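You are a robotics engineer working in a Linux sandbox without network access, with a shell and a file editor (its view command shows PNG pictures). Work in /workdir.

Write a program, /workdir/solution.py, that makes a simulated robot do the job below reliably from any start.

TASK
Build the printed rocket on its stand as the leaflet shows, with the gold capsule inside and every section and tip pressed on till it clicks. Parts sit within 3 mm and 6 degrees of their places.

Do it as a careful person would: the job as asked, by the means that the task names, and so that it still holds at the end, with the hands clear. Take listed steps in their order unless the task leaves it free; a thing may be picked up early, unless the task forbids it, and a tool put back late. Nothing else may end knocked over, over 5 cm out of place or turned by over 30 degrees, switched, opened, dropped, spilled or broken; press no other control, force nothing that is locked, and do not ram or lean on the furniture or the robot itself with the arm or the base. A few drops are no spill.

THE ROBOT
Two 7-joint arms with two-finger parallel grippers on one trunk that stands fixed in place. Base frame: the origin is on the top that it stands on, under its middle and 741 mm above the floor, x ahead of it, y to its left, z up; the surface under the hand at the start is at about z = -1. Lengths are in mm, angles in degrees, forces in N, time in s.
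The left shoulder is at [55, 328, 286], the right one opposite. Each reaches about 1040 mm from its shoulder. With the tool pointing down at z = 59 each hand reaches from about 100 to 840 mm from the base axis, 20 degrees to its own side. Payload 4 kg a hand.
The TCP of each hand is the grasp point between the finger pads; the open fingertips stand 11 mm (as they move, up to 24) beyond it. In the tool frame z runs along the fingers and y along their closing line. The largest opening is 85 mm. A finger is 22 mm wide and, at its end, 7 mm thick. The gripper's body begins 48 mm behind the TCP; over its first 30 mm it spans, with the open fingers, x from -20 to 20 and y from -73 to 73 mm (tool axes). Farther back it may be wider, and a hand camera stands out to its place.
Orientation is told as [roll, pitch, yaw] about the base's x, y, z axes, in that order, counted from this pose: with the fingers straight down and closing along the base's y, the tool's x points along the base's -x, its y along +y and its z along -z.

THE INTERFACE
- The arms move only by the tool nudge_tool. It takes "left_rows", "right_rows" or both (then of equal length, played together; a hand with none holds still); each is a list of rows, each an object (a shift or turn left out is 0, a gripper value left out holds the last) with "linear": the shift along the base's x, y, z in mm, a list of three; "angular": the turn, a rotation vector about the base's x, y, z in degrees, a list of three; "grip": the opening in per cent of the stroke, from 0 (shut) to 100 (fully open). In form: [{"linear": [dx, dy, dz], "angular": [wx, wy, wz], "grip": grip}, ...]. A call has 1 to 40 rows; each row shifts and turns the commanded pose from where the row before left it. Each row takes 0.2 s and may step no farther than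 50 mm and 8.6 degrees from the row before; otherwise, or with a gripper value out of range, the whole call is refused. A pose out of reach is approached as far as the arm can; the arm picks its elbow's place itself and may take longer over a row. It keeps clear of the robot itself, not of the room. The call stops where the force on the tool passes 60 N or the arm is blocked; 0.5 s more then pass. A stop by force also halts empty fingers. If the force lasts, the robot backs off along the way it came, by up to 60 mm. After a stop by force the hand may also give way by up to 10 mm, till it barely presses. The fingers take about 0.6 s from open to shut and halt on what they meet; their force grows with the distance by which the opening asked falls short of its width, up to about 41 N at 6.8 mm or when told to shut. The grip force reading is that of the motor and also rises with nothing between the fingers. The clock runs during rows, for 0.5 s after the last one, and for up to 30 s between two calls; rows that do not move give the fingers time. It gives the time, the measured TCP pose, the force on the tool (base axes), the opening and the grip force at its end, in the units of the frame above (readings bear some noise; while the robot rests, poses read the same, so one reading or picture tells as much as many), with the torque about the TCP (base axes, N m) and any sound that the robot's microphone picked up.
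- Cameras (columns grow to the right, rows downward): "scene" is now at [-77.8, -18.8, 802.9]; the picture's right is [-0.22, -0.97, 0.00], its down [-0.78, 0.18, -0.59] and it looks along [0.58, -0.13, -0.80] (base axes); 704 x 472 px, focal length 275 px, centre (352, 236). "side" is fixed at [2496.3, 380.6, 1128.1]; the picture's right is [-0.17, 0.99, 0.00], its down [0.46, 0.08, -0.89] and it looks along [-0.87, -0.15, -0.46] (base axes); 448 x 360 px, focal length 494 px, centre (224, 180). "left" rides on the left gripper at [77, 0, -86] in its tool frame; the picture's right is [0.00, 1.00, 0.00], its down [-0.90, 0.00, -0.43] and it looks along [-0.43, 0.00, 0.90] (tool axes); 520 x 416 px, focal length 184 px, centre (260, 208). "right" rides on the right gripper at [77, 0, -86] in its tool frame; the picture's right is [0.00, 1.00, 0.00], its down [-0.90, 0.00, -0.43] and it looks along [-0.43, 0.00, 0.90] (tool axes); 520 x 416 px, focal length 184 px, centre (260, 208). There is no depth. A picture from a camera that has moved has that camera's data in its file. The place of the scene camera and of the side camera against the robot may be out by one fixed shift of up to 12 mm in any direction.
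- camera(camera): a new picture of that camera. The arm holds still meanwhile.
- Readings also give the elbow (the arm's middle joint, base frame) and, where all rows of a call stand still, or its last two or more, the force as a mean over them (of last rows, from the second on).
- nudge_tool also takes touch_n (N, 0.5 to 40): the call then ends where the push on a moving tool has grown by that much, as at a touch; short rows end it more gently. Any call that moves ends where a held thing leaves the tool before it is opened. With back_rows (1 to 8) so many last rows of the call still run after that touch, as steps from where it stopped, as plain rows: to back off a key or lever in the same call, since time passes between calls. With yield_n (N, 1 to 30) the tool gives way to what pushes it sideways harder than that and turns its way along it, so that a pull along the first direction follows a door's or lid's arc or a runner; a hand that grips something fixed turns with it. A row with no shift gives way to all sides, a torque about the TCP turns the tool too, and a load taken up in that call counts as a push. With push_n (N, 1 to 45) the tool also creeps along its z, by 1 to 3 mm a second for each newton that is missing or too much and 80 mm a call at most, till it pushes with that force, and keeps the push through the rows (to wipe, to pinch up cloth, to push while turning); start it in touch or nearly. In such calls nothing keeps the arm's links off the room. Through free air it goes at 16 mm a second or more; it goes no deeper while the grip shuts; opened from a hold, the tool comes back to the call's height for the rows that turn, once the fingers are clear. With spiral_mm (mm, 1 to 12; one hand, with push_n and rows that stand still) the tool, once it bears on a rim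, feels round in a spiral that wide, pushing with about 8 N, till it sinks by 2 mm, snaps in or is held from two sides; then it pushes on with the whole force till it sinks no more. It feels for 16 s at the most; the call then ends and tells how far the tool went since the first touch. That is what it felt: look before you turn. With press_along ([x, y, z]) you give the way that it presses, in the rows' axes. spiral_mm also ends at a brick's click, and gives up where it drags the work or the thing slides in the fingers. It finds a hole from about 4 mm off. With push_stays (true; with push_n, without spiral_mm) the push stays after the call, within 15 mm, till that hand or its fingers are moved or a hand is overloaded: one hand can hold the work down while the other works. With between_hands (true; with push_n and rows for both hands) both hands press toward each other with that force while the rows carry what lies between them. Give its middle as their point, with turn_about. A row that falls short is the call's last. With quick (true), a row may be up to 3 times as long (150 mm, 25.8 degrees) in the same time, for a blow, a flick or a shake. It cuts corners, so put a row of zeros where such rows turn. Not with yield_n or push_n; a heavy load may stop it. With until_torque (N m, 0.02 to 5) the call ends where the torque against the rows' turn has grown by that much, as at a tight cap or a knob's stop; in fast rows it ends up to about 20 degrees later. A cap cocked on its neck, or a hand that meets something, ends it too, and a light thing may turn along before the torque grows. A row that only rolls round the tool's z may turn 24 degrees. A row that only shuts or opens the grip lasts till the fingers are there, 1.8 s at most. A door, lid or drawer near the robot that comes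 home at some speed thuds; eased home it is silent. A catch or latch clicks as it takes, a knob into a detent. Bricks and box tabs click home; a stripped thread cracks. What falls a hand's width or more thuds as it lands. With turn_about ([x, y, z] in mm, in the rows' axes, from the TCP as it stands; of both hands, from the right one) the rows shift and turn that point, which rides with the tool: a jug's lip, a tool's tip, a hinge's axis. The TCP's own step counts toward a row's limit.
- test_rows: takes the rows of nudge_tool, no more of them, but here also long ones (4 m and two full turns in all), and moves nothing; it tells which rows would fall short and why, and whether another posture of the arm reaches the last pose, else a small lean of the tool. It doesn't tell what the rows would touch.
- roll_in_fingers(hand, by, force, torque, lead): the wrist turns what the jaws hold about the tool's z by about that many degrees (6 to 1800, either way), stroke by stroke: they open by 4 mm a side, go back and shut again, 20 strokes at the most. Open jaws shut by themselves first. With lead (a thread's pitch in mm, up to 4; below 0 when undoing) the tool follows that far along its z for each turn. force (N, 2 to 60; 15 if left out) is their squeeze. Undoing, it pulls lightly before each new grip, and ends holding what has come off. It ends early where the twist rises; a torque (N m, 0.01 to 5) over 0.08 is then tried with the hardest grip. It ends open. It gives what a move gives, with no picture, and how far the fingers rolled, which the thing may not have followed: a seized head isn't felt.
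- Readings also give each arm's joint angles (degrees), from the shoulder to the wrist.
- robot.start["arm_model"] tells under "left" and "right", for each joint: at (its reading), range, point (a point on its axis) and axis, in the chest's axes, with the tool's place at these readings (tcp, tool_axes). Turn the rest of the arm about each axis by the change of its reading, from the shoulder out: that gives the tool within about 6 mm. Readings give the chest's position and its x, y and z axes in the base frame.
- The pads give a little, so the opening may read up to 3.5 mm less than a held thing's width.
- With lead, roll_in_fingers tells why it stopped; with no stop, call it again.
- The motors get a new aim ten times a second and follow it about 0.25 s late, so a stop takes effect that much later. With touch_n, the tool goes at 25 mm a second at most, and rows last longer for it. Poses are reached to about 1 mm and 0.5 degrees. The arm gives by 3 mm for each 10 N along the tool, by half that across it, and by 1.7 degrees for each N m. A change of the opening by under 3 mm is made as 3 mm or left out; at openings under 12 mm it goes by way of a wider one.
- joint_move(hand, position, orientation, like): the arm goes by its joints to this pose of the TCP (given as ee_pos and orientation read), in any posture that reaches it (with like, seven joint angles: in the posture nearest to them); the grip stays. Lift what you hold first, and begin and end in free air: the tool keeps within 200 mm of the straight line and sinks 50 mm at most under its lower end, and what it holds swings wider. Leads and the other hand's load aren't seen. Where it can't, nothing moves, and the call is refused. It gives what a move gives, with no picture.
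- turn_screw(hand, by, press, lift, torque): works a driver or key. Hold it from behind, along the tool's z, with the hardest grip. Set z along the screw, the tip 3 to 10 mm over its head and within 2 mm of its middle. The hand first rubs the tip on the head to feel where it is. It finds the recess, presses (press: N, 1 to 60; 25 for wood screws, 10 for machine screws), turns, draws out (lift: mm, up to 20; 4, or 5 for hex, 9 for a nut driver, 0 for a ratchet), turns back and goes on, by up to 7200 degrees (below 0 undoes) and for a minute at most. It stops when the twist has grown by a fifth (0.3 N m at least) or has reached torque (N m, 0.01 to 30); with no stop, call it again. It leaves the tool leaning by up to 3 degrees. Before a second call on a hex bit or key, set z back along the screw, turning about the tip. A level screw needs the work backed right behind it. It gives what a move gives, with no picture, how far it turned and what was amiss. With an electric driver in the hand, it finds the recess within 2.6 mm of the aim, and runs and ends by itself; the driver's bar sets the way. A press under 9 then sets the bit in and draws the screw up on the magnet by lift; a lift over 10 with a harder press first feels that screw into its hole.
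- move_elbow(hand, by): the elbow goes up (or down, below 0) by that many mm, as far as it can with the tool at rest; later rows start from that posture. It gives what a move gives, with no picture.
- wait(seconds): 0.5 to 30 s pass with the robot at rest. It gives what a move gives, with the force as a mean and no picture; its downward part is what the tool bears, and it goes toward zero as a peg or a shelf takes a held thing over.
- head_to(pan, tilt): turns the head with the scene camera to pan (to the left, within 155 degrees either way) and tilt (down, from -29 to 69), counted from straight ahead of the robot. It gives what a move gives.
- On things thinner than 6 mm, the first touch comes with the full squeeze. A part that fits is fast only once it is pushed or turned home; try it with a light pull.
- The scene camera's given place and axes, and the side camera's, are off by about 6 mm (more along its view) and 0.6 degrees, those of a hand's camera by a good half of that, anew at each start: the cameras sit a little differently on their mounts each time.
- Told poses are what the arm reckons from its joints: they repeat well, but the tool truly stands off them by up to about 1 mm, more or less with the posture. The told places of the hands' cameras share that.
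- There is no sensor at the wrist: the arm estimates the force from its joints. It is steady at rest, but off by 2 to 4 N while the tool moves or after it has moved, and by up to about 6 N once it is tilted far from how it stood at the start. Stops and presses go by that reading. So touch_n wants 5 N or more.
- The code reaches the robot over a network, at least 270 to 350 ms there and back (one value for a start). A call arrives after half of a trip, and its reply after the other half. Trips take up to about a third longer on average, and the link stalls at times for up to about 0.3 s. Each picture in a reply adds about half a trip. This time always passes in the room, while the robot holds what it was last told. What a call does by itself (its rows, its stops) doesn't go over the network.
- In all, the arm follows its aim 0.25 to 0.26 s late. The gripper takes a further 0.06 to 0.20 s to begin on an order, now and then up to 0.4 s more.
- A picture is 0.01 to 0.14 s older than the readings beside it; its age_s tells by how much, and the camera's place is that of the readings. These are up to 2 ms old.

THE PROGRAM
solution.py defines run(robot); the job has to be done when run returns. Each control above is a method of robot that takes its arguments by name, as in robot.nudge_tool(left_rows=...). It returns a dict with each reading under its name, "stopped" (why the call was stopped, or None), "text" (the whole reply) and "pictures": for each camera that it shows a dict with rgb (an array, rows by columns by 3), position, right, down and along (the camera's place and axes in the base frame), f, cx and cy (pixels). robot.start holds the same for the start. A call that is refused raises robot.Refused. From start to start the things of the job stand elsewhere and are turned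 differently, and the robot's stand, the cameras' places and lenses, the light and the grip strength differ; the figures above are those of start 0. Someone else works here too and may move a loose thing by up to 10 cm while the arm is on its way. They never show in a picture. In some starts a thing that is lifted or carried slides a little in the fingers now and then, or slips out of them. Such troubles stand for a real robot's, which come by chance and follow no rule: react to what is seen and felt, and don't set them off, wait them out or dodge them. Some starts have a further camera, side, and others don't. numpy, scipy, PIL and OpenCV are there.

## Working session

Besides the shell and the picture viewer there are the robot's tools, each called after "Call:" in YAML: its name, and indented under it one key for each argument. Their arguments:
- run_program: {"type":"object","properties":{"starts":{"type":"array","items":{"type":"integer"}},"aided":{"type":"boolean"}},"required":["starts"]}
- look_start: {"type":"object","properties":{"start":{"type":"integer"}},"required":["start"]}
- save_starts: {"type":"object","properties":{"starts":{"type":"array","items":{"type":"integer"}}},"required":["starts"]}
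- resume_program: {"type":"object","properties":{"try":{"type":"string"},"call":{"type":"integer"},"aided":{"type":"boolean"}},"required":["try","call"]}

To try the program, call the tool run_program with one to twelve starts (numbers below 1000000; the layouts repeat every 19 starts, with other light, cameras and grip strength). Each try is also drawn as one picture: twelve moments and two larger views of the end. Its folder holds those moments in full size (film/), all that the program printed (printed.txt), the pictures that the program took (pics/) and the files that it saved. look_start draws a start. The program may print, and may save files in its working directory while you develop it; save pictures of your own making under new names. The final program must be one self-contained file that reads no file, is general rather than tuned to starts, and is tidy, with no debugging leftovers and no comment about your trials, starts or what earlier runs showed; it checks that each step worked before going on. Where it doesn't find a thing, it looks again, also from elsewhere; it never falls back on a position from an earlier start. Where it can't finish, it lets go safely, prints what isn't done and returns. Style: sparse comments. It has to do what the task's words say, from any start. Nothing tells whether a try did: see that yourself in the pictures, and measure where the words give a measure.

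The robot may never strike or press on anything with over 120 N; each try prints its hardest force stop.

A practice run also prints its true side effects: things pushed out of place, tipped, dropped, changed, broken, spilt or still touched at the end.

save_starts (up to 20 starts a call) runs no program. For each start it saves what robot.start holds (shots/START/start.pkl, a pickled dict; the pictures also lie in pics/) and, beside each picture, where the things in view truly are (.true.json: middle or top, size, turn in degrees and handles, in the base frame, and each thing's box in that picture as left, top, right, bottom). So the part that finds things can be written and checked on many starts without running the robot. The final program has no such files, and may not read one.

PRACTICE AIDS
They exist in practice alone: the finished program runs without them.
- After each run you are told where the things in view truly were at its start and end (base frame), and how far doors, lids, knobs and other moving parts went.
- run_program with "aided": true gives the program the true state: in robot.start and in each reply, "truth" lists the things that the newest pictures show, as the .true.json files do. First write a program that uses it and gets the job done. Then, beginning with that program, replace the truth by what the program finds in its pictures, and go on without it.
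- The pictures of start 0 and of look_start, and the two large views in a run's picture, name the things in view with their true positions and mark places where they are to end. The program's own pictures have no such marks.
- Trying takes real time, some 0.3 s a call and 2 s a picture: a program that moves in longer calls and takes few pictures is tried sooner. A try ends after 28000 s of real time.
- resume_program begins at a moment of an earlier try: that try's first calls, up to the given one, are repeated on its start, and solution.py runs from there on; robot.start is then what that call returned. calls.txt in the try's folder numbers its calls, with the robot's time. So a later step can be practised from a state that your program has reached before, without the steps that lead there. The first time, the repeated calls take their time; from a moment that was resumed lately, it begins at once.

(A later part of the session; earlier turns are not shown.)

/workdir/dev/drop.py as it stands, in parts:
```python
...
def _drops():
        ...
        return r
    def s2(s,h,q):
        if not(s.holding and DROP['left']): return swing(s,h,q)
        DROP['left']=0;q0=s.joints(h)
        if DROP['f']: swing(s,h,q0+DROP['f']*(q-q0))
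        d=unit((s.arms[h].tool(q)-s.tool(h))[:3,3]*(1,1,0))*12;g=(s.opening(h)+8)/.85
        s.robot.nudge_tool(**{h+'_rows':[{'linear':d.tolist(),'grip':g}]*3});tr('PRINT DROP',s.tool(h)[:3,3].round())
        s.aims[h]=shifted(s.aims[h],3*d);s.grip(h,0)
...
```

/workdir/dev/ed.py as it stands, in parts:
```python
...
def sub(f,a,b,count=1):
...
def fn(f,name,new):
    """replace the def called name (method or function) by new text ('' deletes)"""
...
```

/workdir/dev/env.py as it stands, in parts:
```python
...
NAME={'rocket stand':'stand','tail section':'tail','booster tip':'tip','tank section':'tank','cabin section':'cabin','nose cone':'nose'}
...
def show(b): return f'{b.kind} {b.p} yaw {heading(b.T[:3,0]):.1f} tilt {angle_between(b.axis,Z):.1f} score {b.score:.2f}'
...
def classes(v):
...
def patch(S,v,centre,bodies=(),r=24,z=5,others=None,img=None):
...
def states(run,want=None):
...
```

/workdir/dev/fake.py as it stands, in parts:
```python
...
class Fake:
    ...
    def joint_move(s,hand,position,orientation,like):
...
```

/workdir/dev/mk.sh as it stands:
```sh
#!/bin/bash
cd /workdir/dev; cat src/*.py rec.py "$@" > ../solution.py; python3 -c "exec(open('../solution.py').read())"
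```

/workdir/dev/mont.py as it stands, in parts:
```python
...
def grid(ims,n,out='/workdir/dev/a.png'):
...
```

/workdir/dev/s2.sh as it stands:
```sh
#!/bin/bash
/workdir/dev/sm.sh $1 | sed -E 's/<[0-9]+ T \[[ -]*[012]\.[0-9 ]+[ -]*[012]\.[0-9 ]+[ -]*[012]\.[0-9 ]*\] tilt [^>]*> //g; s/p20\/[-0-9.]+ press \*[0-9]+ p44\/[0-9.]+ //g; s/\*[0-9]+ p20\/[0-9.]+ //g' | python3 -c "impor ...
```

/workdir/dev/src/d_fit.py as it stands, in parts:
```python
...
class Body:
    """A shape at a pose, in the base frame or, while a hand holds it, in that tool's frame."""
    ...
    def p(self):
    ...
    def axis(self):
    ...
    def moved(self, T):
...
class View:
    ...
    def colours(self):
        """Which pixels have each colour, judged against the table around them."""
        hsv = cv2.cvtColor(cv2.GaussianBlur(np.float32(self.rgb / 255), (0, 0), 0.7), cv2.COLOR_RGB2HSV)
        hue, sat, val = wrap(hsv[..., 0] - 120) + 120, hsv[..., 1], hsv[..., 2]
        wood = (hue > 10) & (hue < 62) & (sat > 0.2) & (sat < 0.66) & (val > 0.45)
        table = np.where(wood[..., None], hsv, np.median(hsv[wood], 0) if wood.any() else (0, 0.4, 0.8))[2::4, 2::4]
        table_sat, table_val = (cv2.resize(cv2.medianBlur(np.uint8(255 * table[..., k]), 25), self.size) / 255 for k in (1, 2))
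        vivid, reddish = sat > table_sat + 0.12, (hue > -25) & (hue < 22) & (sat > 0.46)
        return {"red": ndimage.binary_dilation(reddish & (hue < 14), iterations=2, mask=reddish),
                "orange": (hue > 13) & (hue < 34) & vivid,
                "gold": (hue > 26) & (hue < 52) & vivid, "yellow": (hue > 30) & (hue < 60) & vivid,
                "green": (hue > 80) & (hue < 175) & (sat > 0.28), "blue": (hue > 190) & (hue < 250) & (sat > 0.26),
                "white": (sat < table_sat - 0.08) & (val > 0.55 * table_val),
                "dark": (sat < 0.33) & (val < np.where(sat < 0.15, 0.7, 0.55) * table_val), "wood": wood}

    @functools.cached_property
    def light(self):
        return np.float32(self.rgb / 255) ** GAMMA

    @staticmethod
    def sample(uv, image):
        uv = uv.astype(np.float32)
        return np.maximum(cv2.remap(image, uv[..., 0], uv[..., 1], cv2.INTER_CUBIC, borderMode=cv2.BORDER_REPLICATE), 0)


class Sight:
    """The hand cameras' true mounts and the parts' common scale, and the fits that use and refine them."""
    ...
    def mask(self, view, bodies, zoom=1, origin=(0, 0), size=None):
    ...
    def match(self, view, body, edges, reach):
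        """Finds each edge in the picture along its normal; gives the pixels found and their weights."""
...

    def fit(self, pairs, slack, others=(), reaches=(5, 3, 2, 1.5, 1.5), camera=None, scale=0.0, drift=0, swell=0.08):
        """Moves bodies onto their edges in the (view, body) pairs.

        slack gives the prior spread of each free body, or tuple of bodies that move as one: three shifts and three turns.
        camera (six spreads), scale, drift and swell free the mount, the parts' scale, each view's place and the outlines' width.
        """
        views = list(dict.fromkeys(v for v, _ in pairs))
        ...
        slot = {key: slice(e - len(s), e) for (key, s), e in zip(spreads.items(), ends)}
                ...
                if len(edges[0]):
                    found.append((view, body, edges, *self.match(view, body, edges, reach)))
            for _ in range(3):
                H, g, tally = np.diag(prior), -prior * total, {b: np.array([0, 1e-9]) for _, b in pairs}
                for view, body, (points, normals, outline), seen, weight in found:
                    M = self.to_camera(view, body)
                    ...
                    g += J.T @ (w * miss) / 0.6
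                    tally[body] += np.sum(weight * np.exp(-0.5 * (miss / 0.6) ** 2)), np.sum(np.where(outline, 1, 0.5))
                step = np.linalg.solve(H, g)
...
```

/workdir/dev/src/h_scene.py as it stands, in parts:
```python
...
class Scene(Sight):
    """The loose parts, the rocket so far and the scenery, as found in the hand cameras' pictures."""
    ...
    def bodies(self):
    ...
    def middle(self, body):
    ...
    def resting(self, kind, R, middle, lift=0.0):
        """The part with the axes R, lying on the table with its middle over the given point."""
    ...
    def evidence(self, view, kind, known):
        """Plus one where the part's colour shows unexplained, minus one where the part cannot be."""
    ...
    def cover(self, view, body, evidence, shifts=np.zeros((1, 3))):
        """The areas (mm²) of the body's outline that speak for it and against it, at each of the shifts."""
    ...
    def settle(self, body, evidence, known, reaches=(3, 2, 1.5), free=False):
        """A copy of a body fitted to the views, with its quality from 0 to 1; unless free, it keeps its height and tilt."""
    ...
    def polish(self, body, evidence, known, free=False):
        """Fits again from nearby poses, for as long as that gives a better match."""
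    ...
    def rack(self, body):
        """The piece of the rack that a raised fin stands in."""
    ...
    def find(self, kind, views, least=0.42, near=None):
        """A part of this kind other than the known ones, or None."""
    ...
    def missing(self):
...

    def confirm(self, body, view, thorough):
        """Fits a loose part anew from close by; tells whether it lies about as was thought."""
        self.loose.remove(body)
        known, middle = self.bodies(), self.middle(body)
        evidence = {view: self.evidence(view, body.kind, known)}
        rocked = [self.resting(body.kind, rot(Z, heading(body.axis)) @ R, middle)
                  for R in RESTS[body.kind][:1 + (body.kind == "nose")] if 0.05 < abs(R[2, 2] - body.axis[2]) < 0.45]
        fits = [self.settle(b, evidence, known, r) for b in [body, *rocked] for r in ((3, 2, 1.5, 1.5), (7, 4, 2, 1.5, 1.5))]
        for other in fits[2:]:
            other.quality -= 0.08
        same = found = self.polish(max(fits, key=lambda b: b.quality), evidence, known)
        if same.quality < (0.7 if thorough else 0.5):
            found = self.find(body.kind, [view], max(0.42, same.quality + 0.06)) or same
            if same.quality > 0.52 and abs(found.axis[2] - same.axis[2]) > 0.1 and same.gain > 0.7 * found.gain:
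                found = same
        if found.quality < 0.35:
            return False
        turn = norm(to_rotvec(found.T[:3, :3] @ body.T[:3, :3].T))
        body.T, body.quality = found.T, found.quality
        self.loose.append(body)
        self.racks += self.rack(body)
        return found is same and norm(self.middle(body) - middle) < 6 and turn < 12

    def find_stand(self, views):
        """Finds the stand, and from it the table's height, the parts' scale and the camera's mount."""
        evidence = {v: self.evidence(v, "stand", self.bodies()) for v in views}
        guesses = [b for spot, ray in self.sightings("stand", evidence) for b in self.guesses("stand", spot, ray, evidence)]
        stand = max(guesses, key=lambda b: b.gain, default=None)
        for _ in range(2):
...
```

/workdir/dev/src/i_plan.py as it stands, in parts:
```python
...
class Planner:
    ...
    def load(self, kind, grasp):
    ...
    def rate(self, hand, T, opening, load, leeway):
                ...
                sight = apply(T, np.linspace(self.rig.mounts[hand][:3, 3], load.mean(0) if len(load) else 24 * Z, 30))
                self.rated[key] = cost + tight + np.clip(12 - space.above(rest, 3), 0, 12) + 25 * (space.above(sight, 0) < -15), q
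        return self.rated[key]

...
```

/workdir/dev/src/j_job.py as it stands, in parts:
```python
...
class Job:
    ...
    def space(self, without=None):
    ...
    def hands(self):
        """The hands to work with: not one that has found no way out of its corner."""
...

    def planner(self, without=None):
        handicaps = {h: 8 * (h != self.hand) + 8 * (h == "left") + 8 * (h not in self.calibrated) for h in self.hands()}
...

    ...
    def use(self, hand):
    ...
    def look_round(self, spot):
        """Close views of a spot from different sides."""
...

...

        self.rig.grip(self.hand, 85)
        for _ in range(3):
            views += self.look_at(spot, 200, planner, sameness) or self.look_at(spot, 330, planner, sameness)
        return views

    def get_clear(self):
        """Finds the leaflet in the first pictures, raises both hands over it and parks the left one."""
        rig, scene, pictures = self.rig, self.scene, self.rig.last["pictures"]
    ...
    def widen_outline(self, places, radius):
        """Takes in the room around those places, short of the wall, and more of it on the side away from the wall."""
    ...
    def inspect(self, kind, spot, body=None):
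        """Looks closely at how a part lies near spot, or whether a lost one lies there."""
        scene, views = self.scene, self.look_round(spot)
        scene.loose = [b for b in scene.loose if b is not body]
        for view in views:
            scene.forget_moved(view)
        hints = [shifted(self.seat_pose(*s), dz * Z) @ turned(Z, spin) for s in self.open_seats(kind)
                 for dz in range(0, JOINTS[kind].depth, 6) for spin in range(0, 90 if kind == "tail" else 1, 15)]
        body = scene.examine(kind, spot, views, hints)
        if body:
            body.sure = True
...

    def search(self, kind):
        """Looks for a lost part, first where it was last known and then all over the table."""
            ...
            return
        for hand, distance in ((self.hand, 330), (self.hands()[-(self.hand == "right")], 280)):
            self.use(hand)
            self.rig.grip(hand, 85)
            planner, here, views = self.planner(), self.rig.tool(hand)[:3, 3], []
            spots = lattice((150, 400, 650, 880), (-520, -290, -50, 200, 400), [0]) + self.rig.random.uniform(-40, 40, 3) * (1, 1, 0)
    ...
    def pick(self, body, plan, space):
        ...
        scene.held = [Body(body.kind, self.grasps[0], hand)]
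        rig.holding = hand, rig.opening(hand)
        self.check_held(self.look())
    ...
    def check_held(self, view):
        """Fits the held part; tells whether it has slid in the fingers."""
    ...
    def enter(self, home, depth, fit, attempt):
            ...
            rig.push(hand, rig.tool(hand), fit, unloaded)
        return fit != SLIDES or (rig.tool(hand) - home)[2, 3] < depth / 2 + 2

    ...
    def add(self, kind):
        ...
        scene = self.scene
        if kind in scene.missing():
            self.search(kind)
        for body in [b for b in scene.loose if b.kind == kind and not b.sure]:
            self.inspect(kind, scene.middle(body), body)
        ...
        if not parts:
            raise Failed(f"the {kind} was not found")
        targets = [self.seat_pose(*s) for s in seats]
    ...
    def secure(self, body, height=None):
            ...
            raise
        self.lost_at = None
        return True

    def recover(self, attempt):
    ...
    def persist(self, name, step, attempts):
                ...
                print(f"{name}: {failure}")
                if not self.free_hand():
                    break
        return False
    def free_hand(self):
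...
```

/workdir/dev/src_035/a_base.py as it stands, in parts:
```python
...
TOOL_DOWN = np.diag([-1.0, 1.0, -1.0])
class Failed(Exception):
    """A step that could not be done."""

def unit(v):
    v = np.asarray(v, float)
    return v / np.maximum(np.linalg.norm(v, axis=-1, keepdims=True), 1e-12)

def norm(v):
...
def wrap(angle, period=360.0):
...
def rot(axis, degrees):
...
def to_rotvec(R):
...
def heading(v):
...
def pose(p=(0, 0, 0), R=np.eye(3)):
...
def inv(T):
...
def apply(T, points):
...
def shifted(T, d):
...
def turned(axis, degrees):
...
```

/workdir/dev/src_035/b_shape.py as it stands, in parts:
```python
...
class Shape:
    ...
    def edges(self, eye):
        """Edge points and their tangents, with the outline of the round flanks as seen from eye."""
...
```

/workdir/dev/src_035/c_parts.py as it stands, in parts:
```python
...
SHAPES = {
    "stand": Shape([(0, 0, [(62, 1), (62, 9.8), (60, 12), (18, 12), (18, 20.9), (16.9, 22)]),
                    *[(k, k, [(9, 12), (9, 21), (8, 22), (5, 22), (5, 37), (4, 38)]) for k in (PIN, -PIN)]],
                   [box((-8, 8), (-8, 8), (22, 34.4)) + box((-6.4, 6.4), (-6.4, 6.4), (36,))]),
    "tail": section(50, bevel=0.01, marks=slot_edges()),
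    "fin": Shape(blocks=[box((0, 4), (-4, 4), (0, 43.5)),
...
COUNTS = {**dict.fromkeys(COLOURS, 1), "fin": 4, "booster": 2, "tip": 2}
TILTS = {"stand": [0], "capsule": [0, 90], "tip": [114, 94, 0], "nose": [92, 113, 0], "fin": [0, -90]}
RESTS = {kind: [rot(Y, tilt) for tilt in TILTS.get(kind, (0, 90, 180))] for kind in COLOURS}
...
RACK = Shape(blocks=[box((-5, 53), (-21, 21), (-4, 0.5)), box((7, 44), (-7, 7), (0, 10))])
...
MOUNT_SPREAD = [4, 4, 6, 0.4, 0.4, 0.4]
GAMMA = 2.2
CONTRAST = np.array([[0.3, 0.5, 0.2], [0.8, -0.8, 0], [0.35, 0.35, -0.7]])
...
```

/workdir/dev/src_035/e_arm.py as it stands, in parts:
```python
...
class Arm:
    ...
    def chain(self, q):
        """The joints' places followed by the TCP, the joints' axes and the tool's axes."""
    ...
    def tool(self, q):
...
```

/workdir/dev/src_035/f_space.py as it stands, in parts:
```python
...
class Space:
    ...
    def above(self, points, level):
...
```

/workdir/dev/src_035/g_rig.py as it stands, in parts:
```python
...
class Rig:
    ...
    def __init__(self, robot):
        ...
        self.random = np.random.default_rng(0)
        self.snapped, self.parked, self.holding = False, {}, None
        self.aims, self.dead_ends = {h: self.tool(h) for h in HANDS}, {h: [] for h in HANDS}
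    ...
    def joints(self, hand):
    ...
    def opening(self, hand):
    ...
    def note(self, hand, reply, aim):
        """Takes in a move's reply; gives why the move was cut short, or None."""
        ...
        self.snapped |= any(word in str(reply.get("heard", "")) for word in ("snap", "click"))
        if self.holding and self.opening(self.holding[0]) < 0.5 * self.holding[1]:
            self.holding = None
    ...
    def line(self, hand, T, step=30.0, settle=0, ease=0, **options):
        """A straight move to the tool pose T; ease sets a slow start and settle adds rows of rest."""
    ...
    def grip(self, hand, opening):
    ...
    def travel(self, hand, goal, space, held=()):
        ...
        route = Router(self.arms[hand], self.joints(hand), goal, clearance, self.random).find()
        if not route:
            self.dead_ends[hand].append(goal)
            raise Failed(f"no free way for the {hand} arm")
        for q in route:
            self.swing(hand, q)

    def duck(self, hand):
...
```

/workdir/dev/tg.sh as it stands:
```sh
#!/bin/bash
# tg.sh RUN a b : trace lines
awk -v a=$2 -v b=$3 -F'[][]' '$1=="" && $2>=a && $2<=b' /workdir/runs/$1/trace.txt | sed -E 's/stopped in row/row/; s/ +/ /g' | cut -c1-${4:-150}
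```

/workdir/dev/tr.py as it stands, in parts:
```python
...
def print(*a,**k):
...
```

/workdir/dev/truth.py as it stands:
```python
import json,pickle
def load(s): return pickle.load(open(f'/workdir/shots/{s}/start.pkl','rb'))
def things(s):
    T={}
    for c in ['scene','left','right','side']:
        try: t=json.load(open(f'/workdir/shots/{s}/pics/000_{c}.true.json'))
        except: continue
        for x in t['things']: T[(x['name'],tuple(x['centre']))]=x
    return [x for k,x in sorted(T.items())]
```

```bash
cd /workdir/dev; cat > x1.py <<'EOF'
from ed import *
sub('d',"""                    found.append((view, body, edges, *self.match(view, body, edges, reach)))
""","""                    found.append((view, body, edges, *self.match(view, body, edges, reach), self.shares(body, edges[1])))
""")
sub('d',"seen, weight in found:","seen, weight, share in found:")
sub('d',"np.sum(weight * np.exp(-0.5 * (miss / 0.6) ** 2)), np.sum(np.where(outline, 1, 0.5))","share @ (weight * np.exp(-0.5 * (miss / 0.6) ** 2)), share @ np.where(outline, 1, 0.5)")
sub('d',"""    def fit(self, pairs""","""    @staticmethod
    def shares(body, normals):
        \"\"\"What each edge point counts toward the score; the short ends of a fin seen edge-on count for more.\"\"\"
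        share = ((normals @ normals.T) ** 8).sum(1) ** -BAL if body.kind == "fin" else np.ones(len(normals))
        return share / share.mean()

    def fit(self, pairs""")
sub('c',"GAMMA = 2.2","BAL = 0.5\nGAMMA = 2.2")
sub('d',"(hue < 22) & (sat > 0.46)","(hue < 22) & (sat > np.where(val > 0.93, 0.2, 0.46))")
EOF
python3 x1.py
cat > fv.py <<'EOF'
# fin views: confirm and check_held accuracy
exec(open('env.py').read())
import sys,re
def tb(x,s):
    k=NAME.get(x['name'],x['name']);R=rot(Z,x['yaw']);return Body(k,pose(np.array(x['centre'])-R@SHAPES[k].middle*s,R))
if not os.path.exists('fv.pkl'):
    out=[]
    for run in sorted(glob.glob('/workdir/runs/03[2-9]_*')):
        N={int(m[1]) for m in re.finditer(r'\[(\d+)\]  confirm -> True fin.*tilt 0\.',open(run+'/trace.txt').read())};run=run.split('/')[-1]
        for n,S,v in states(run,lambda e:e[0] in N or e[4]['held'] and e[4]['held'][0][0]=='fin'):
            if n>330: break
            v.rgb=cv2.imencode('.png',v.rgb)[1];v.gripper=None;t=v.truth['things'] if isinstance(v.truth,dict) else v.truth
            out.append((run,n,S.mounts,S.scale,S.floor,{g:[(b.kind,b.T,b.hand) for b in getattr(S,g)] for g in('loose','held','built')},[b.T for b in S.racks],(v.hand,dict(rgb=v.rgb,f=v.f,cx=v.centre[0]+.5,cy=v.centre[1]+.5),v.tool,v.opening),v.drift,t))
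    pickle.dump(out,open('fv.pkl','wb'));sys.exit()
class J: pass
for BAL in map(float,sys.argv[1:]):
    rng=np.random.default_rng(0);E=[];H=[];S=Scene({},[(55,328,286),(55,-328,286)])
    for run,n,S.mounts,S.scale,S.floor,G,racks,va,drift,t in pickle.load(open('fv.pkl','rb'))[::2]:
        va[1]['rgb']=cv2.imdecode(va[1]['rgb'],1);v=View(*va);v.drift=drift;S.racks=[Body(RACK,T) for T in racks]
        for g in G: setattr(S,g,[Body(*b) for b in G[g]])
        t=[x for x in t if x['name']=='fin']
        if not t: continue
        if S.held:
            b=S.held[0];m=apply(v.tool,S.middle(b))+drift;x=min(t,key=lambda x:norm(m-x['centre']));row=[]
            if norm(m-x['centre'])>2 or x['tilt']>1: continue
            g=v.tool[2,:3];p=pose((0,0,15))
            for k in (0,1):
                j=J();j.scene=S;j.grasps=[shifted(p@turned(Y,k*rng.uniform(-5,5))@inv(p)@b.T,k*rng.uniform(2,7)*g)];S.held=v.held=[b.moved(j.grasps[0])]
                r=Job.check_held(j,v);d=b.T[:3,:3].T@(S.held[0].p-b.p);row+=[r,abs(d[0])>1.5,abs(d[0]),abs(d[2]),S.held[0].score]
            H.append(row)
        else:
            b=min((b for b in S.loose if b.kind=='fin'),key=lambda b:norm((S.middle(b)-v.tool[:3,3])[:2]));x=min(t,key=lambda x:norm(S.middle(b)-x['centre']))
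            if abs(S.middle(b)[2]-x['centre'][2])>2: continue
            T=tb(x,S.scale);T.T[2,3]=b.p[2];S.loose.remove(b);known=S.bodies();ev={v:S.evidence(v,'fin',known)}
            for i in range(2):
                m=pose(S.middle(T));c=T.moved(shifted(m@turned(Z,rng.uniform(-4,4))@inv(m)@T.T,rng.uniform(-5,5,3)*(1,1,0)))
                f=S.polish(max((S.settle(c,ev,known,r) for r in((3,2,1.5,1.5),(7,4,2,1.5,1.5))),key=lambda b:b.quality),ev,known)
                E.append((*(T.T[:3,:3].T@(S.middle(f)-S.middle(T)))[:2],wrap(heading(f.T[:3,0])-heading(T.T[:3,0])),f.quality))
    e=np.array(E);np.set_printoptions(precision=2);print(BAL,len(e),'mad',np.median(abs(e),0),'bad',(abs(e[:,:3])>(1.8,1.5,2)).sum(0),'minq %.2f'%e[:,3].min(),'\n  held',len(H),np.mean(H,0),flush=True)
EOF
export OMP_NUM_THREADS=1; python3 fv.py; (python3 fv.py 0 1 > o1.txt 2>&1 &  python3 fv.py 0.5 0.75 > o2.txt 2>&1; wait); cat o1.txt o2.txt
```

```text
0.0 202 mad [0.43 0.3  0.32 0.81] bad [18  7  5] minq 0.17 
  held 136 [0.   0.   0.03 0.02 0.75 0.06 0.37 1.19 4.02 0.67]
1.0 202 mad [0.42 0.3  0.3  0.76] bad [7 6 4] minq 0.18 
  held 136 [0.   0.01 0.07 0.04 0.67 0.19 0.29 1.09 3.67 0.6 ]
0.5 202 mad [0.4 0.3 0.3 0.8] bad [6 6 4] minq 0.20 
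  held 136 [0.   0.   0.04 0.03 0.72 0.14 0.35 1.14 3.83 0.64]
0.75 202 mad [0.4  0.3  0.3  0.78] bad [6 6 4] minq 0.19 
  held 136 [0.   0.   0.05 0.03 0.69 0.17 0.32 1.13 3.75 0.62]
```

```bash
cd /workdir/dev; cat > x1.py <<'EOF'
from ed import *
sub('c',"BAL = 0.5\n","")
sub('d',"** -BAL","** -0.6")
sub('j',"< depth / 2 + 2","< max(depth - 9, depth / 2 + 2)")
fn('h','confirm','''
    def confirm(self, body, view, thorough):
        """Fits a loose part anew from close by; tells whether it lies about as was thought."""
        known, middle = [b for b in self.bodies() if b is not body], self.middle(body)
        evidence = {view: self.evidence(view, body.kind, known)}
        rocked = [self.resting(body.kind, rot(Z, heading(body.axis)) @ R, middle)
                  for R in RESTS[body.kind][:1 + (body.kind == "nose")] if 0.05 < abs(R[2, 2] - body.axis[2]) < 0.45]
        fits = [self.settle(b, evidence, known, r) for b in [body, *rocked] for r in ((3, 2, 1.5, 1.5), (7, 4, 2, 1.5, 1.5))]
        for other in fits[2:]:
            other.quality -= 0.08
        same = found = self.polish(max(fits, key=lambda b: b.quality), evidence, known)
        good, bad = self.cover(view, body, evidence[view])[:, 0]
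        # A poor view that does not speak against the known pose leaves it as it is.
        if same.quality < max(0.35, 0.7 * body.quality * (not thorough)) and bad < 0.25 * good + 20:
            return True
        self.loose.remove(body)
        if same.quality < (0.7 if thorough else 0.5):
            found = self.find(body.kind, [view], max(0.42, same.quality + 0.06)) or same
            if same.quality > 0.52 and abs(found.axis[2] - same.axis[2]) > 0.1 and same.gain > 0.7 * found.gain:
                found = same
        if found.quality < 0.35:
            return False
        turn = norm(to_rotvec(found.T[:3, :3] @ body.T[:3, :3].T))
        body.T, body.quality = found.T, found.quality
        self.loose.append(body)
        self.racks += self.rack(body)
        return found is same and norm(self.middle(body) - middle) < 6 and turn < 12
''')
sub('g',"self.snapped, self.parked, self.holding = False, {}, None","self.snapped, self.parked, self.holding, self.tried = False, {}, None, []")
sub('i',"""                self.rated[key] = cost + tight + np.clip(12 - space.above(rest, 3), 0, 12) + 25 * (space.above(sight, 0) < -15), q
""","""                cost += 25 * (space.above(sight, 0) < -15) + 15 * sum(norm(((T - t) * (50, 50, 50, 1)).ravel()) < 35 for t in self.rig.tried)
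                self.rated[key] = cost + tight + np.clip(12 - space.above(rest, 3), 0, 12), q
""")
sub('i',"""                cost += 25 * (space.above(sight, 0) < -15) + 15 * sum(norm(((T - t) * (50, 50, 50, 1)).ravel()) < 35 for t in self.rig.tried)
""","""                repeats = sum(norm(((T - t) * (50, 50, 50, 1)).ravel()) < 35 for t in self.rig.tried)
                cost += 25 * (space.above(sight, 0) < -15) + 8 * repeats ** 2
""")
sub('j',"""        self.use(hand)
        rig.grip(hand, plan.opening)
""","""        rig.tried.append(plan.source)
        self.use(hand)
        rig.grip(hand, plan.opening)
""")
sub('j',"""        self.lost_at = None
        return True
""","""        self.lost_at, self.rig.tried = None, []
        return True
""")
fn('g','swing','''
    def swing(self, hand, q, splits=5):
        """One straight line in joint space, in pieces short enough for the robot to keep to it; tells whether it got there."""
        start, T = self.joints(hand), self.arms[hand].tool(q)
        track = self.arms[hand].chain(np.linspace(start, q, 12))[0][:, 7]
        size, sink = abs(q - start).max(), track[[0, -1], 2].min() - track[:, 2].min()
        if size < 95 and sink < 30 and norm(track - np.linspace(track[0], track[-1], 12)).max() < 130:
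            angles = Rotation.from_matrix(T[:3, :3] @ TOOL_DOWN.T).as_euler("xyz", degrees=True)
            try:
                stopped = self.note(hand, self.robot.joint_move(hand=hand, position=T[:3, 3].tolist(),
                                                                orientation=angles.tolist(), like=q.tolist()), T)
            except self.robot.Refused:
                stopped = self.line(hand, T) if size < 10 else False
            if stopped:
                raise Failed(stopped)
            if stopped is None:
                return True
        return splits > 0 and all(self.swing(hand, end, splits - 1) for end in ((start + q) / 2, q))
''')
sub('g',"""        if not route:
            self.dead_ends[hand].append(goal)
            raise Failed(f"no free way for the {hand} arm")
        for q in route:
            self.swing(hand, q)
""","""        if not route or not all(self.swing(hand, q) for q in route):
            self.dead_ends[hand].append(goal)
            raise Failed(f"no free way for the {hand} arm")
""")
sub('j',"""        scene, views = self.scene, self.look_round(spot)
        scene.loose""","""        scene, views = self.scene, self.look_round(spot)
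        if len(views) < 2 and body:
            self.widen_outline([spot], 160)
            self.use(self.other_hand())
            views = self.look_round(spot) or views
        if not views:
            return False
        scene.loose""")
sub('j',"(self.hands()[-(self.hand == \"right\")], 280)","(self.other_hand(), 280)")
sub('j',"""    def planner(self, without=None):""","""    def other_hand(self):
        return max(self.hands(), key=lambda h: h != self.hand)

    def planner(self, without=None):""")
sub('j',"""        if kind in scene.missing():
            self.search(kind)
        for body""","""        for _ in range(3):
            if kind in scene.missing():
                self.search(kind)
        if kind in scene.missing():
            raise Lost(f"the {kind} was not found anywhere")
        for body""")
sub('j',"""            raise Failed(f"the {kind} was not found")""","""            raise Failed(f"the {kind} is not where it seemed to be")""")
sub('j',"""                if not self.free_hand():
""","""                if not self.free_hand() or isinstance(failure, Lost):
""")
sub('a',"""

def unit(v):""",'''

class Lost(Failed):
    """A part that is nowhere to be seen."""


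def unit(v):''')
sub('drop.py',"def s2(s,h,q):","def s2(s,h,q,*a):")
sub('drop.py',"return swing(s,h,q)","return swing(s,h,q,*a)")
EOF
python3 x1.py; ./mk.sh tr.py drop.py; ./tg.sh 036_start38 639 700 130 | grep -E "inspect|\] pick|PRINT|HEARD|lower"; ./tg.sh 036_start23 220 345 120 | grep -E "confirm -> F|inspect|\] pick|search"
```

```text
[639] pick tank [ 598.6 -101.5 -0.7] yaw 0.0 tilt 0.0 q0.76 right cost 28 lean 15/15 w 47.5
[646] lower -> short -0.0 off [-0.1 0.2] at [ 593.7 -100.3 37.4] F [-0.2 -0.5 -0.9] op 59.9 t 1382 
[649] pick -> True at [ 593.6 -100.5 125.7] F [-0.2 -0.9 -1.3] op 47.2 t 1387 
[650] HEARD thud [-1.0, -0.9, 1.6]
[650] PRINT tank: it slipped out of the fingers
[661] inspect -> False tank [ 607.2 -184.4 23.1] yaw 70.5 tilt 90.0 q0.66 cpu 3
[673] inspect -> True tank [ 606.9 -184.6 22.9] yaw -106.5 tilt 90.0 q0.72
[673] pick tank [ 606.9 -184.6 22.9] yaw -106.5 tilt 90.0 q0.72 right cost 97 lean 30/60 w 47.5
[680] lower -> short -0.3 off [-0.4 -0.7] at [ 615.6 -155. 33.4] F [ 0. -0.1 0.9] op 59.2 t 1460 
[683] pick -> True at [ 616.2 -154.5 108.4] F [ 0.2 -0.4 0.4] op 29.5 t 1465 row 9 (right hand): the held thing left
[684] PRINT tank: it slipped out of the fingers
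[695] inspect -> False tank [ 585.4 -239.3 -0.6] yaw -0.0 tilt 0.0 q0.79
[220] search 
[229] inspect -> True collar [425.4 165.1 21.6] yaw 180.0 tilt 180.0 q0.68
[229] pick collar [425.4 165.1 21.6] yaw 180.0 tilt 180.0 q0.68 right cost 85 lean 38/52 w 46.3
[239] pick -> True at [421.1 160.5 112.9] F [1.4 1.7 0.8] op 45.6 t 533 
[248] pick collar [186.1 105. 22.6] yaw -29.3 tilt 90.0 q0.00 right cost 124 lean 30/60 w 46.3
[253] confirm -> False collar [186.1 105. 22.6] yaw -29.3 tilt 90.0 q0.00
[253] pick -> False at [164.8 104.9 123. ] F [1.9 2.3 0.4] op 58.4 t 566 
[253] search 
[263] inspect -> False cpu 3
[313] inspect -> True collar [190.2 108.3 21. ] yaw -94.4 tilt 80.7 q0.48
[313] pick collar [190.2 108.3 21. ] yaw -94.4 tilt 80.7 q0.48 right cost 13 lean 9/0 w 46.3
[318] confirm -> False collar [190. 108.5 21. ] yaw -94.1 tilt 80.7 q0.39
[319] pick -> False at [185.7 108.5 109.6] F [1.2 0.9 2. ] op 59.2 t 724 
[319] search 
[327] inspect -> False cpu 3
```

```bash
cd /workdir/dev; python3 lg.py 036_start38 683 683 300 | cut -c90-; python3 d5.py 036_start23 190,100,21 253 258 261 263 313 318 - 45 2.2
```

```text
(right hand): the held thing left the tool; the commanded pose is now the measured one
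```

View /workdir/dev/a.png

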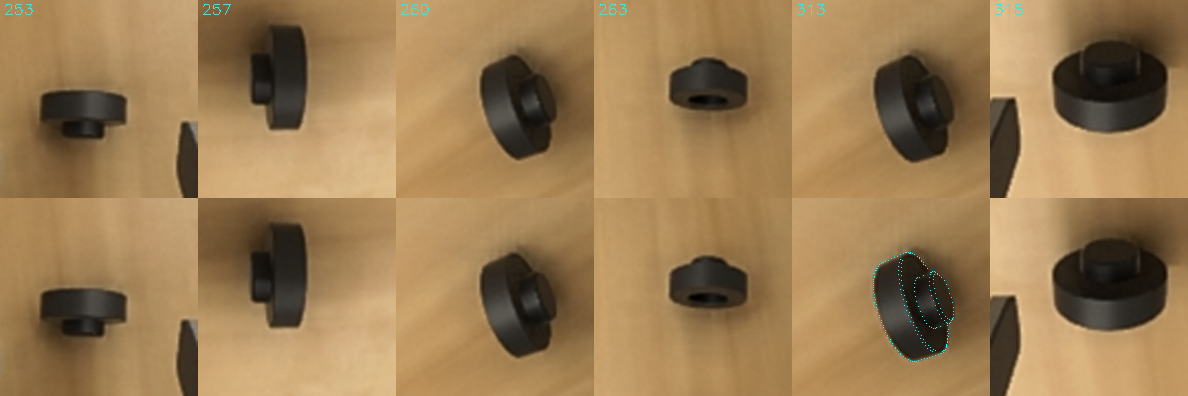

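```bash
cd /workdir/dev; cat > x1.py <<'EOF'
from ed import *
sub('g',"""self.opening(self.holding[0]) < 0.5 * self.holding[1]:""","""(self.opening(hand) < 0.5 * self.holding or "left the tool" in str(stopped)):""")
sub('j',"rig.holding = hand, rig.opening(hand)","rig.holding = rig.opening(hand)")
EOF
python3 x1.py; sed -i 's/\.holding/.held_width/g' src/*.py drop.py; cat > x1.py <<'EOF'
__name__='x';exec(open('ov.py').read())
np.set_printoptions(precision=2)
ims=[];V=[]
for n,S,v in states('036_start23',lambda e:e[0] in(253,257,260,263,318)):
    b=S.resting('collar',rot(Z,-94)@rot(Y,90),np.array([189,97,20.]));m=S.mask(v,[b])>0
    h=cv2.cvtColor(np.float32(v.rgb/255),cv2.COLOR_RGB2HSV);print(n,np.percentile(h[m],[10,50,80],axis=0).T.ravel(),v.colours['dark'][m].mean().round(2))
    if n==318: break
EOF
python3 x1.py
```

```text
253 [32.2  34.41 35.7   0.12  0.43  0.47  0.18  0.32  0.63] 0.37
257 [32.5  34.43 36.    0.14  0.41  0.45  0.16  0.4   0.7 ] 0.36
260 [31.3  34.09 36.    0.12  0.44  0.49  0.13  0.27  0.67] 0.35
263 [32.31 34.4  36.    0.15  0.45  0.49  0.18  0.24  0.58] 0.29
318 [30.   33.9  36.    0.13  0.41  0.46  0.1   0.23  0.77] 0.32
```

```bash
cd /workdir/dev; cat > x1.py <<'EOF'
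from ed import *
sub('d',"""                "dark": (sat < 0.33) & (val < np.where(sat < 0.15, 0.7, 0.55) * table_val), "wood": wood}""",
"""                "dark": val < np.select([sat < 0.15, sat < 0.33, ~vivid], [0.7, 0.55, 0.33]) * table_val, "wood": wood}""")
__name__='x';exec(open('ov.py').read())
ims=[];V=[]
for n,S,v in states('036_start23',lambda e:e[0] in(253,257,260,263,318)):
    V.append(v);S.loose=[b for b in S.loose if b.kind!='collar'];b=S.find('collar',[v],.3);print(n,b and (show(b),round(b.quality,2)))
    ims.append(patch(S,v,np.array([189,97,20.]),[b]*bool(b),45,2,img=classes(v)))
    if n==318: break
grid(ims,5)
EOF
python3 x1.py
```

```text
253 ('collar [193.  108.3  22.6] yaw 179.2 tilt 90.0 score 0.41', np.float64(0.36))
257 ('collar [191.2 108.7  22.6] yaw 178.2 tilt 90.0 score 0.44', np.float64(0.39))
260 None
263 None
318 ('collar [189.3 108.3  22.5] yaw 176.4 tilt 90.0 score 0.36', np.float64(0.31))
```

```bash
cd /workdir/dev; cat > x1.py <<'EOF'
__name__='x';exec(open('ov.py').read())
ims=[];V=[]
for n,S,v in states('036_start23',lambda e:e[0] in(253,257,318)):
    V.append(v);S.loose=[b for b in S.loose if b.kind!='collar'];b=S.find('collar',[v],.3);print([x for x in (v.truth['things'] if isinstance(v.truth,dict) else v.truth) if x['name']=='collar'][:n==253])
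    ims.append(patch(S,v,np.array([189,97,20.]),[b]*bool(b),34,5,img=np.uint8(255*(v.rgb/255)**.6)))
    if n==318: break
grid(ims,3)
EOF
python3 x1.py
```

```text
[{'name': 'collar', 'centre': [179.0, 108.0, 23.0], 'size': [46.0, 46.0, 22.0], 'yaw': -92.0, 'tilt': 81, 'foot_top_z': [-2.0, 47.0]}]
[]
[]
```

View /workdir/dev/a.png

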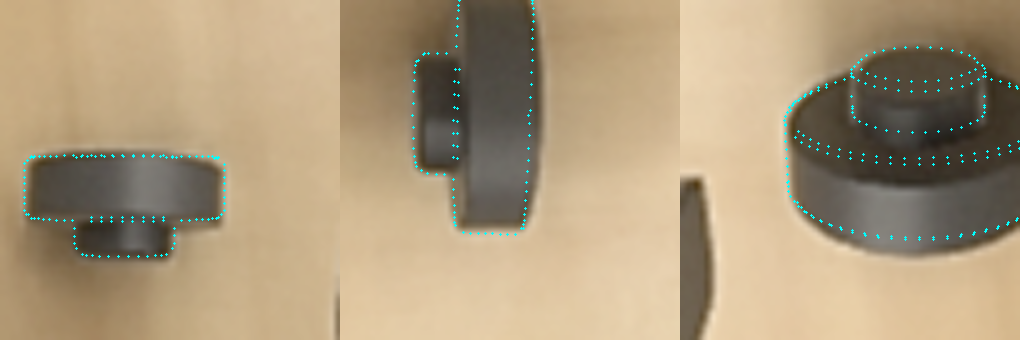

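```bash
cd /workdir/dev; cat > x1.py <<'EOF'
from ed import *
sub('c',""""nose": [92, 113, 0], "fin": [0, -90]}""",""""nose": [92, 113, 0], "fin": [0, -90],
         "collar": [0, 81, 90, 180], "band": [0, 81, 90, 180]}""")
sub('h',"""RESTS[body.kind][:1 + (body.kind == "nose")] if""","""RESTS[body.kind][:1 if body.kind == "tip" else 3] if""")
__name__='x';exec(open('ov.py').read())
for n,S,v in states('036_start23',lambda e:e[0] in(253,257,260,263,318)):
    S.loose=[b for b in S.loose if b.kind!='collar'];b=S.find('collar',[v],.3);print(n,b and (show(b),round(b.quality,2)))
    if n==318: break
EOF
python3 x1.py; ./mk.sh tr.py drop.py
```

```text
253 ('collar [190.9 108.1  22.1] yaw 178.6 tilt 81.0 score 0.67', np.float64(0.56))
257 ('collar [190.3 109.1  22.1] yaw 178.6 tilt 81.0 score 0.63', np.float64(0.54))
260 ('collar [190.  107.9  22.1] yaw 178.6 tilt 81.0 score 0.72', np.float64(0.66))
263 ('collar [190.7 107.9  22.1] yaw 178.0 tilt 81.0 score 0.77', np.float64(0.57))
318 ('collar [190.2 108.5  22.1] yaw -177.2 tilt 81.0 score 0.40', np.float64(0.35))
```

Call:
run_program:
  starts: [20,42,25]
  aided: true

```text
start 20: the program ran to its end; ended at 2170 s after 993 calls; force stops 0; side effects: none; picture: runs/037_start20/film.png
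truly, at the start (base frame, mm): rocket stand middle [623.0, -13.0, 20.0], turned 2.0 degrees; tail section middle [496.0, 27.0, 31.0], turned -9.0 degrees; fin middle [459.0, -179.0, 27.0], turned 28.0 degrees; fin middle [442.0, -146.0, 27.0], turned 28.0 degrees; fin middle [425.0, -113.0, 27.0], turned 28.0 degrees; fin middle [408.0, -81.0, 27.0], turned 28.0 degrees; capsule middle [572.0, 94.0, 12.0], turned -132.0 degrees; booster middle [952.0, -16.0, 37.0], turned -133.0 degrees; booster middle [873.0, -53.0, 37.0], turned 55.0 degrees; collar middle [281.0, -3.0, 11.0], turned -49.0 degrees; tank section middle [754.0, 15.0, 23.0], turned -174.0 degrees; band middle [683.0, -199.0, 11.0], turned 66.0 degrees; cabin section middle [592.0, -123.0, 18.0], turned 57.0 degrees; nose cone middle [878.0, 67.0, 21.0], turned -128.0 degrees; booster tip middle [299.0, -167.0, 10.0], turned 141.0 degrees; booster tip middle [247.0, -67.0, 10.0], turned 118.0 degrees
truly, at the end (base frame, mm): rocket stand middle [623.0, -13.0, 20.0], turned 2.0 degrees; tail section middle [624.0, -12.0, 54.0], turned -88.0 degrees; fin middle [663.0, -12.0, 53.0], turned 2.0 degrees; fin middle [625.0, -52.0, 53.0], turned -88.0 degrees; fin middle [584.0, -13.0, 53.0], turned -178.0 degrees; fin middle [623.0, 27.0, 53.0], turned 92.0 degrees; capsule middle [175.0, 106.0, 7.0], turned 0.0 degrees; booster middle [595.0, -43.0, 60.0], turned -131.0 degrees; booster middle [651.0, 18.0, 60.0], turned 72.0 degrees; collar middle [624.0, -12.0, 89.0], turned -18.0 degrees; tank section middle [624.0, -12.0, 115.0], turned -172.0 degrees; band middle [624.0, -12.0, 142.0], turned 109.0 degrees; cabin section middle [624.0, -12.0, 163.0], turned 58.0 degrees; nose cone middle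 [878.0, 67.0, 21.0], turned -128.0 degrees; booster tip middle [595.0, -43.0, 105.0], turned -100.0 degrees; booster tip middle [652.0, 18.0, 106.0], turned 66.0 degrees
Not done, still to be put on: capsule, nose

start 42: the program ran to its end; ended at 2025 s after 888 calls; force stops 0; side effects: none; picture: runs/037_start42/film.png
truly, at the start (base frame, mm): rocket stand middle [613.0, 149.0, 19.0], turned 3.0 degrees; tail section middle [454.0, -46.0, 30.0], turned -54.0 degrees; fin middle [304.0, -131.0, 26.0], turned 13.0 degrees; fin middle [296.0, -94.0, 26.0], turned 13.0 degrees; fin middle [287.0, -57.0, 26.0], turned 13.0 degrees; fin middle [279.0, -20.0, 26.0], turned 13.0 degrees; capsule middle [577.0, -74.0, 12.0], turned -33.0 degrees; booster middle [808.0, 296.0, 36.0], turned -105.0 degrees; booster middle [728.0, 69.0, 36.0], turned -90.0 degrees; collar middle [403.0, 176.0, 10.0], turned 176.0 degrees; tank section middle [488.0, 194.0, 23.0], turned -74.0 degrees; band middle [792.0, 73.0, 10.0], turned -29.0 degrees; cabin section middle [726.0, -35.0, 17.0], turned -119.0 degrees; nose cone middle [746.0, 141.0, 21.0], turned -85.0 degrees; booster tip middle [460.0, -112.0, 9.0], turned 61.0 degrees; booster tip middle [458.0, 58.0, 9.0], turned -110.0 degrees
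truly, at the end (base frame, mm): rocket stand middle [613.0, 150.0, 19.0], turned 3.0 degrees; tail section middle [613.0, 150.0, 53.0], turned -89.0 degrees; fin middle [614.0, 111.0, 51.0], turned -89.0 degrees; fin middle [612.0, 188.0, 51.0], turned 92.0 degrees; fin middle [575.0, 149.0, 51.0], turned -179.0 degrees; fin middle [652.0, 149.0, 52.0], turned -4.0 degrees; capsule middle [613.0, 150.0, 181.0], turned -154.0 degrees; booster middle [640.0, 180.0, 59.0], turned 60.0 degrees; booster middle [586.0, 120.0, 59.0], turned -87.0 degrees; collar middle [613.0, 150.0, 86.0], turned 74.0 degrees; tank section middle [613.0, 150.0, 112.0], turned -43.0 degrees; band middle [613.0, 150.0, 138.0], turned -28.0 degrees; cabin section middle [613.0, 150.0, 159.0], turned -103.0 degrees; nose cone middle [660.0, 222.0, 18.0], turned -110.0 degrees; booster tip middle [587.0, 120.0, 102.0], turned -121.0 degrees; booster tip middle [640.0, 180.0, 102.0], turned -140.0 degrees
Not done, still to be put on: nose

start 25: the program ran to its end; ended at 1615 s after 753 calls; force stops 0; side effects: none; picture: runs/037_start25/film.png
truly, at the start (base frame, mm): rocket stand middle [568.0, -46.0, 16.0], turned -123.0 degrees; tail section middle [239.0, 112.0, 26.0], turned -14.0 degrees; fin middle [258.0, -84.0, 23.0], turned 2.0 degrees; fin middle [257.0, -47.0, 23.0], turned 2.0 degrees; fin middle [256.0, -10.0, 23.0], turned 2.0 degrees; fin middle [254.0, 27.0, 23.0], turned 2.0 degrees; capsule middle [705.0, -133.0, 9.0], turned -14.0 degrees; booster middle [503.0, -201.0, 31.0], turned -154.0 degrees; booster middle [826.0, -87.0, 31.0], turned -62.0 degrees; collar middle [408.0, -86.0, 7.0], turned -164.0 degrees; tank section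 middle [426.0, -172.0, 19.0], turned -144.0 degrees; band middle [892.0, -132.0, 7.0], turned 61.0 degrees; cabin section middle [707.0, -212.0, 14.0], turned -166.0 degrees; nose cone middle [704.0, 7.0, 17.0], turned 83.0 degrees; booster tip middle [581.0, 65.0, 6.0], turned -108.0 degrees; booster tip middle [448.0, 57.0, 6.0], turned 162.0 degrees
truly, at the end (base frame, mm): rocket stand middle [568.0, -45.0, 16.0], turned -123.0 degrees; tail section middle [569.0, -45.0, 48.0], turned -33.0 degrees; fin middle [549.0, -76.0, 46.0], turned -123.0 degrees; fin middle [538.0, -25.0, 46.0], turned 147.0 degrees; fin middle [599.0, -65.0, 46.0], turned -33.0 degrees; fin middle [588.0, -14.0, 46.0], turned 57.0 degrees; booster middle [560.0, -8.0, 53.0], turned -82.0 degrees; booster middle [576.0, -83.0, 53.0], turned 25.0 degrees; collar middle [569.0, -45.0, 79.0], turned 163.0 degrees; tank section middle [569.0, -45.0, 104.0], turned -161.0 degrees; band middle [569.0, -45.0, 129.0], turned 58.0 degrees; cabin section middle [569.0, -45.0, 149.0], turned -139.0 degrees; nose cone middle [569.0, -45.0, 186.0], turned -168.0 degrees; booster tip middle [560.0, -8.0, 94.0], turned 163.0 degrees; booster tip middle [576.0, -83.0, 94.0], turned -74.0 degrees; leaflet middle [559.0, 259.0, 124.0], turned 10.0 degrees
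The rocket is built.
```

```bash
cd /workdir/dev; sed -i 's#^/workdir/dev/sm.sh $1 |#/workdir/dev/sm.sh $1 | sed -E "s/<[0-9]+ DROP [^>]*> (\\*thud[^ ]* )?<[0-9]+ [a-z]+: it slipped out of the fingers>/DROP/g; s/it slipped out of the fingers/slipped/g; s/, still to be put on[^>]*//" |#' s2.sh; ./s2.sh 037
```

```text
== 037_start20
|29:tai R0/0 DROP |43:tai search R39/52 |110:fin R0/0 DROP |125:fin search R7/7 |157:fin R0/0 DROP |171:fin search R0/0 |203:fin stage L30/60 |302:boo stage R45/45 |340:boo stage R30/30 |379:tip R5/5 REPLAN |383:tip R59/55 DROP |407:tip search R61/55 *10 p19/5.9 p36/0.0 |444:tip stage R14/16 |462:tip R44/50 <475 tip: the rocket is not where it was> find_rocket |498:tip R54/40 match514:0.45 match516:0.43 *15 p19/5.2 p36/0.0 |526:tan R15/15 p20/-0.1 v [-0.2  0.   0.1] 0.52 press *22 p44/1.2 |568:ban R0/0 DROP |583:ban search R0/0 |633:cab <643 cabin: the cabin is not where it seemed to be> |644:cab search R8/8 p20/-0.2 v [0.3 0.1 1.4] 0.42 press *30 p44/1.2 |702:cap R0/0 DROP |717:cap search stage R30/15 |786:cap stage R8/8 |805:cap stage R8/8 |822:cap stage R8/8 |838:cap stage R7/8 |854:cap stage R8/8 |870:cap stage R8/8 |886:cap stage R8/8 |902:cap stage R8/8 |918:cap stage R8/8 |934:cap stage R8/8 |950:cap stage R8/8 |967:cap stage R7/8 <988 Not done>
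== 037_start25
|49:fin R15/15 DROP |62:fin search R0/0 |93:fin R7/8 DROP |106:fin search R7/8 |137:fin stage L40/52 REPLAN |155:fin stage L38/52 REPLAN |168:fin stage L38/52 REPLAN |182:fin stage L38/52 DROP |209:fin search stage R30/60 REPLAN |229:fin stage R53/38 |279:fin stage R5/15 REPLAN |282:fin stage L43/52 REPLAN |299:fin stage L38/52 SLID |445:tip stage R1/1 |463:tip L56/60 p19/3.6 *24 p36/3.9 |503:tip stage L4/4 |520:tip R61/55 p19/3.0 *10 p36/2.3 |689:nos stage R6/5 |706:nos R32/60 <749 The rocket is built.>
== 037_start42
|68:fin R15/15 DROP |82:fin search R15/15 |115:fin L8/7 DROP |143:fin search L7/7 |175:fin stage R38/52 DROP |192:fin search stage R53/38 |247:col R15/15 DROP |261:col search R15/15 |327:boo stage L23/23 |368:tip L59/55 *11 p19/4.9 p36/0.0 |396:tip R59/55 p19/2.3 *24 p36/3.9 |501:cab R15/15 p20/0.1 v [0.8 0.1 2.9] 0.53 press *26 p44/1.5 |544:cap R15/15 DROP |568:cap search R15/15 |598:nos R43/60 DROP |615:nos search stage drag |641:nos stage drag |659:nos stage drag |680:nos stage drag |699:nos stage drag |719:nos stage drag |740:nos stage drag |760:nos stage drag |780:nos stage drag |800:nos stage drag |820:nos stage drag |839:nos stage drag |860:nos stage drag <885 Not done>
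```

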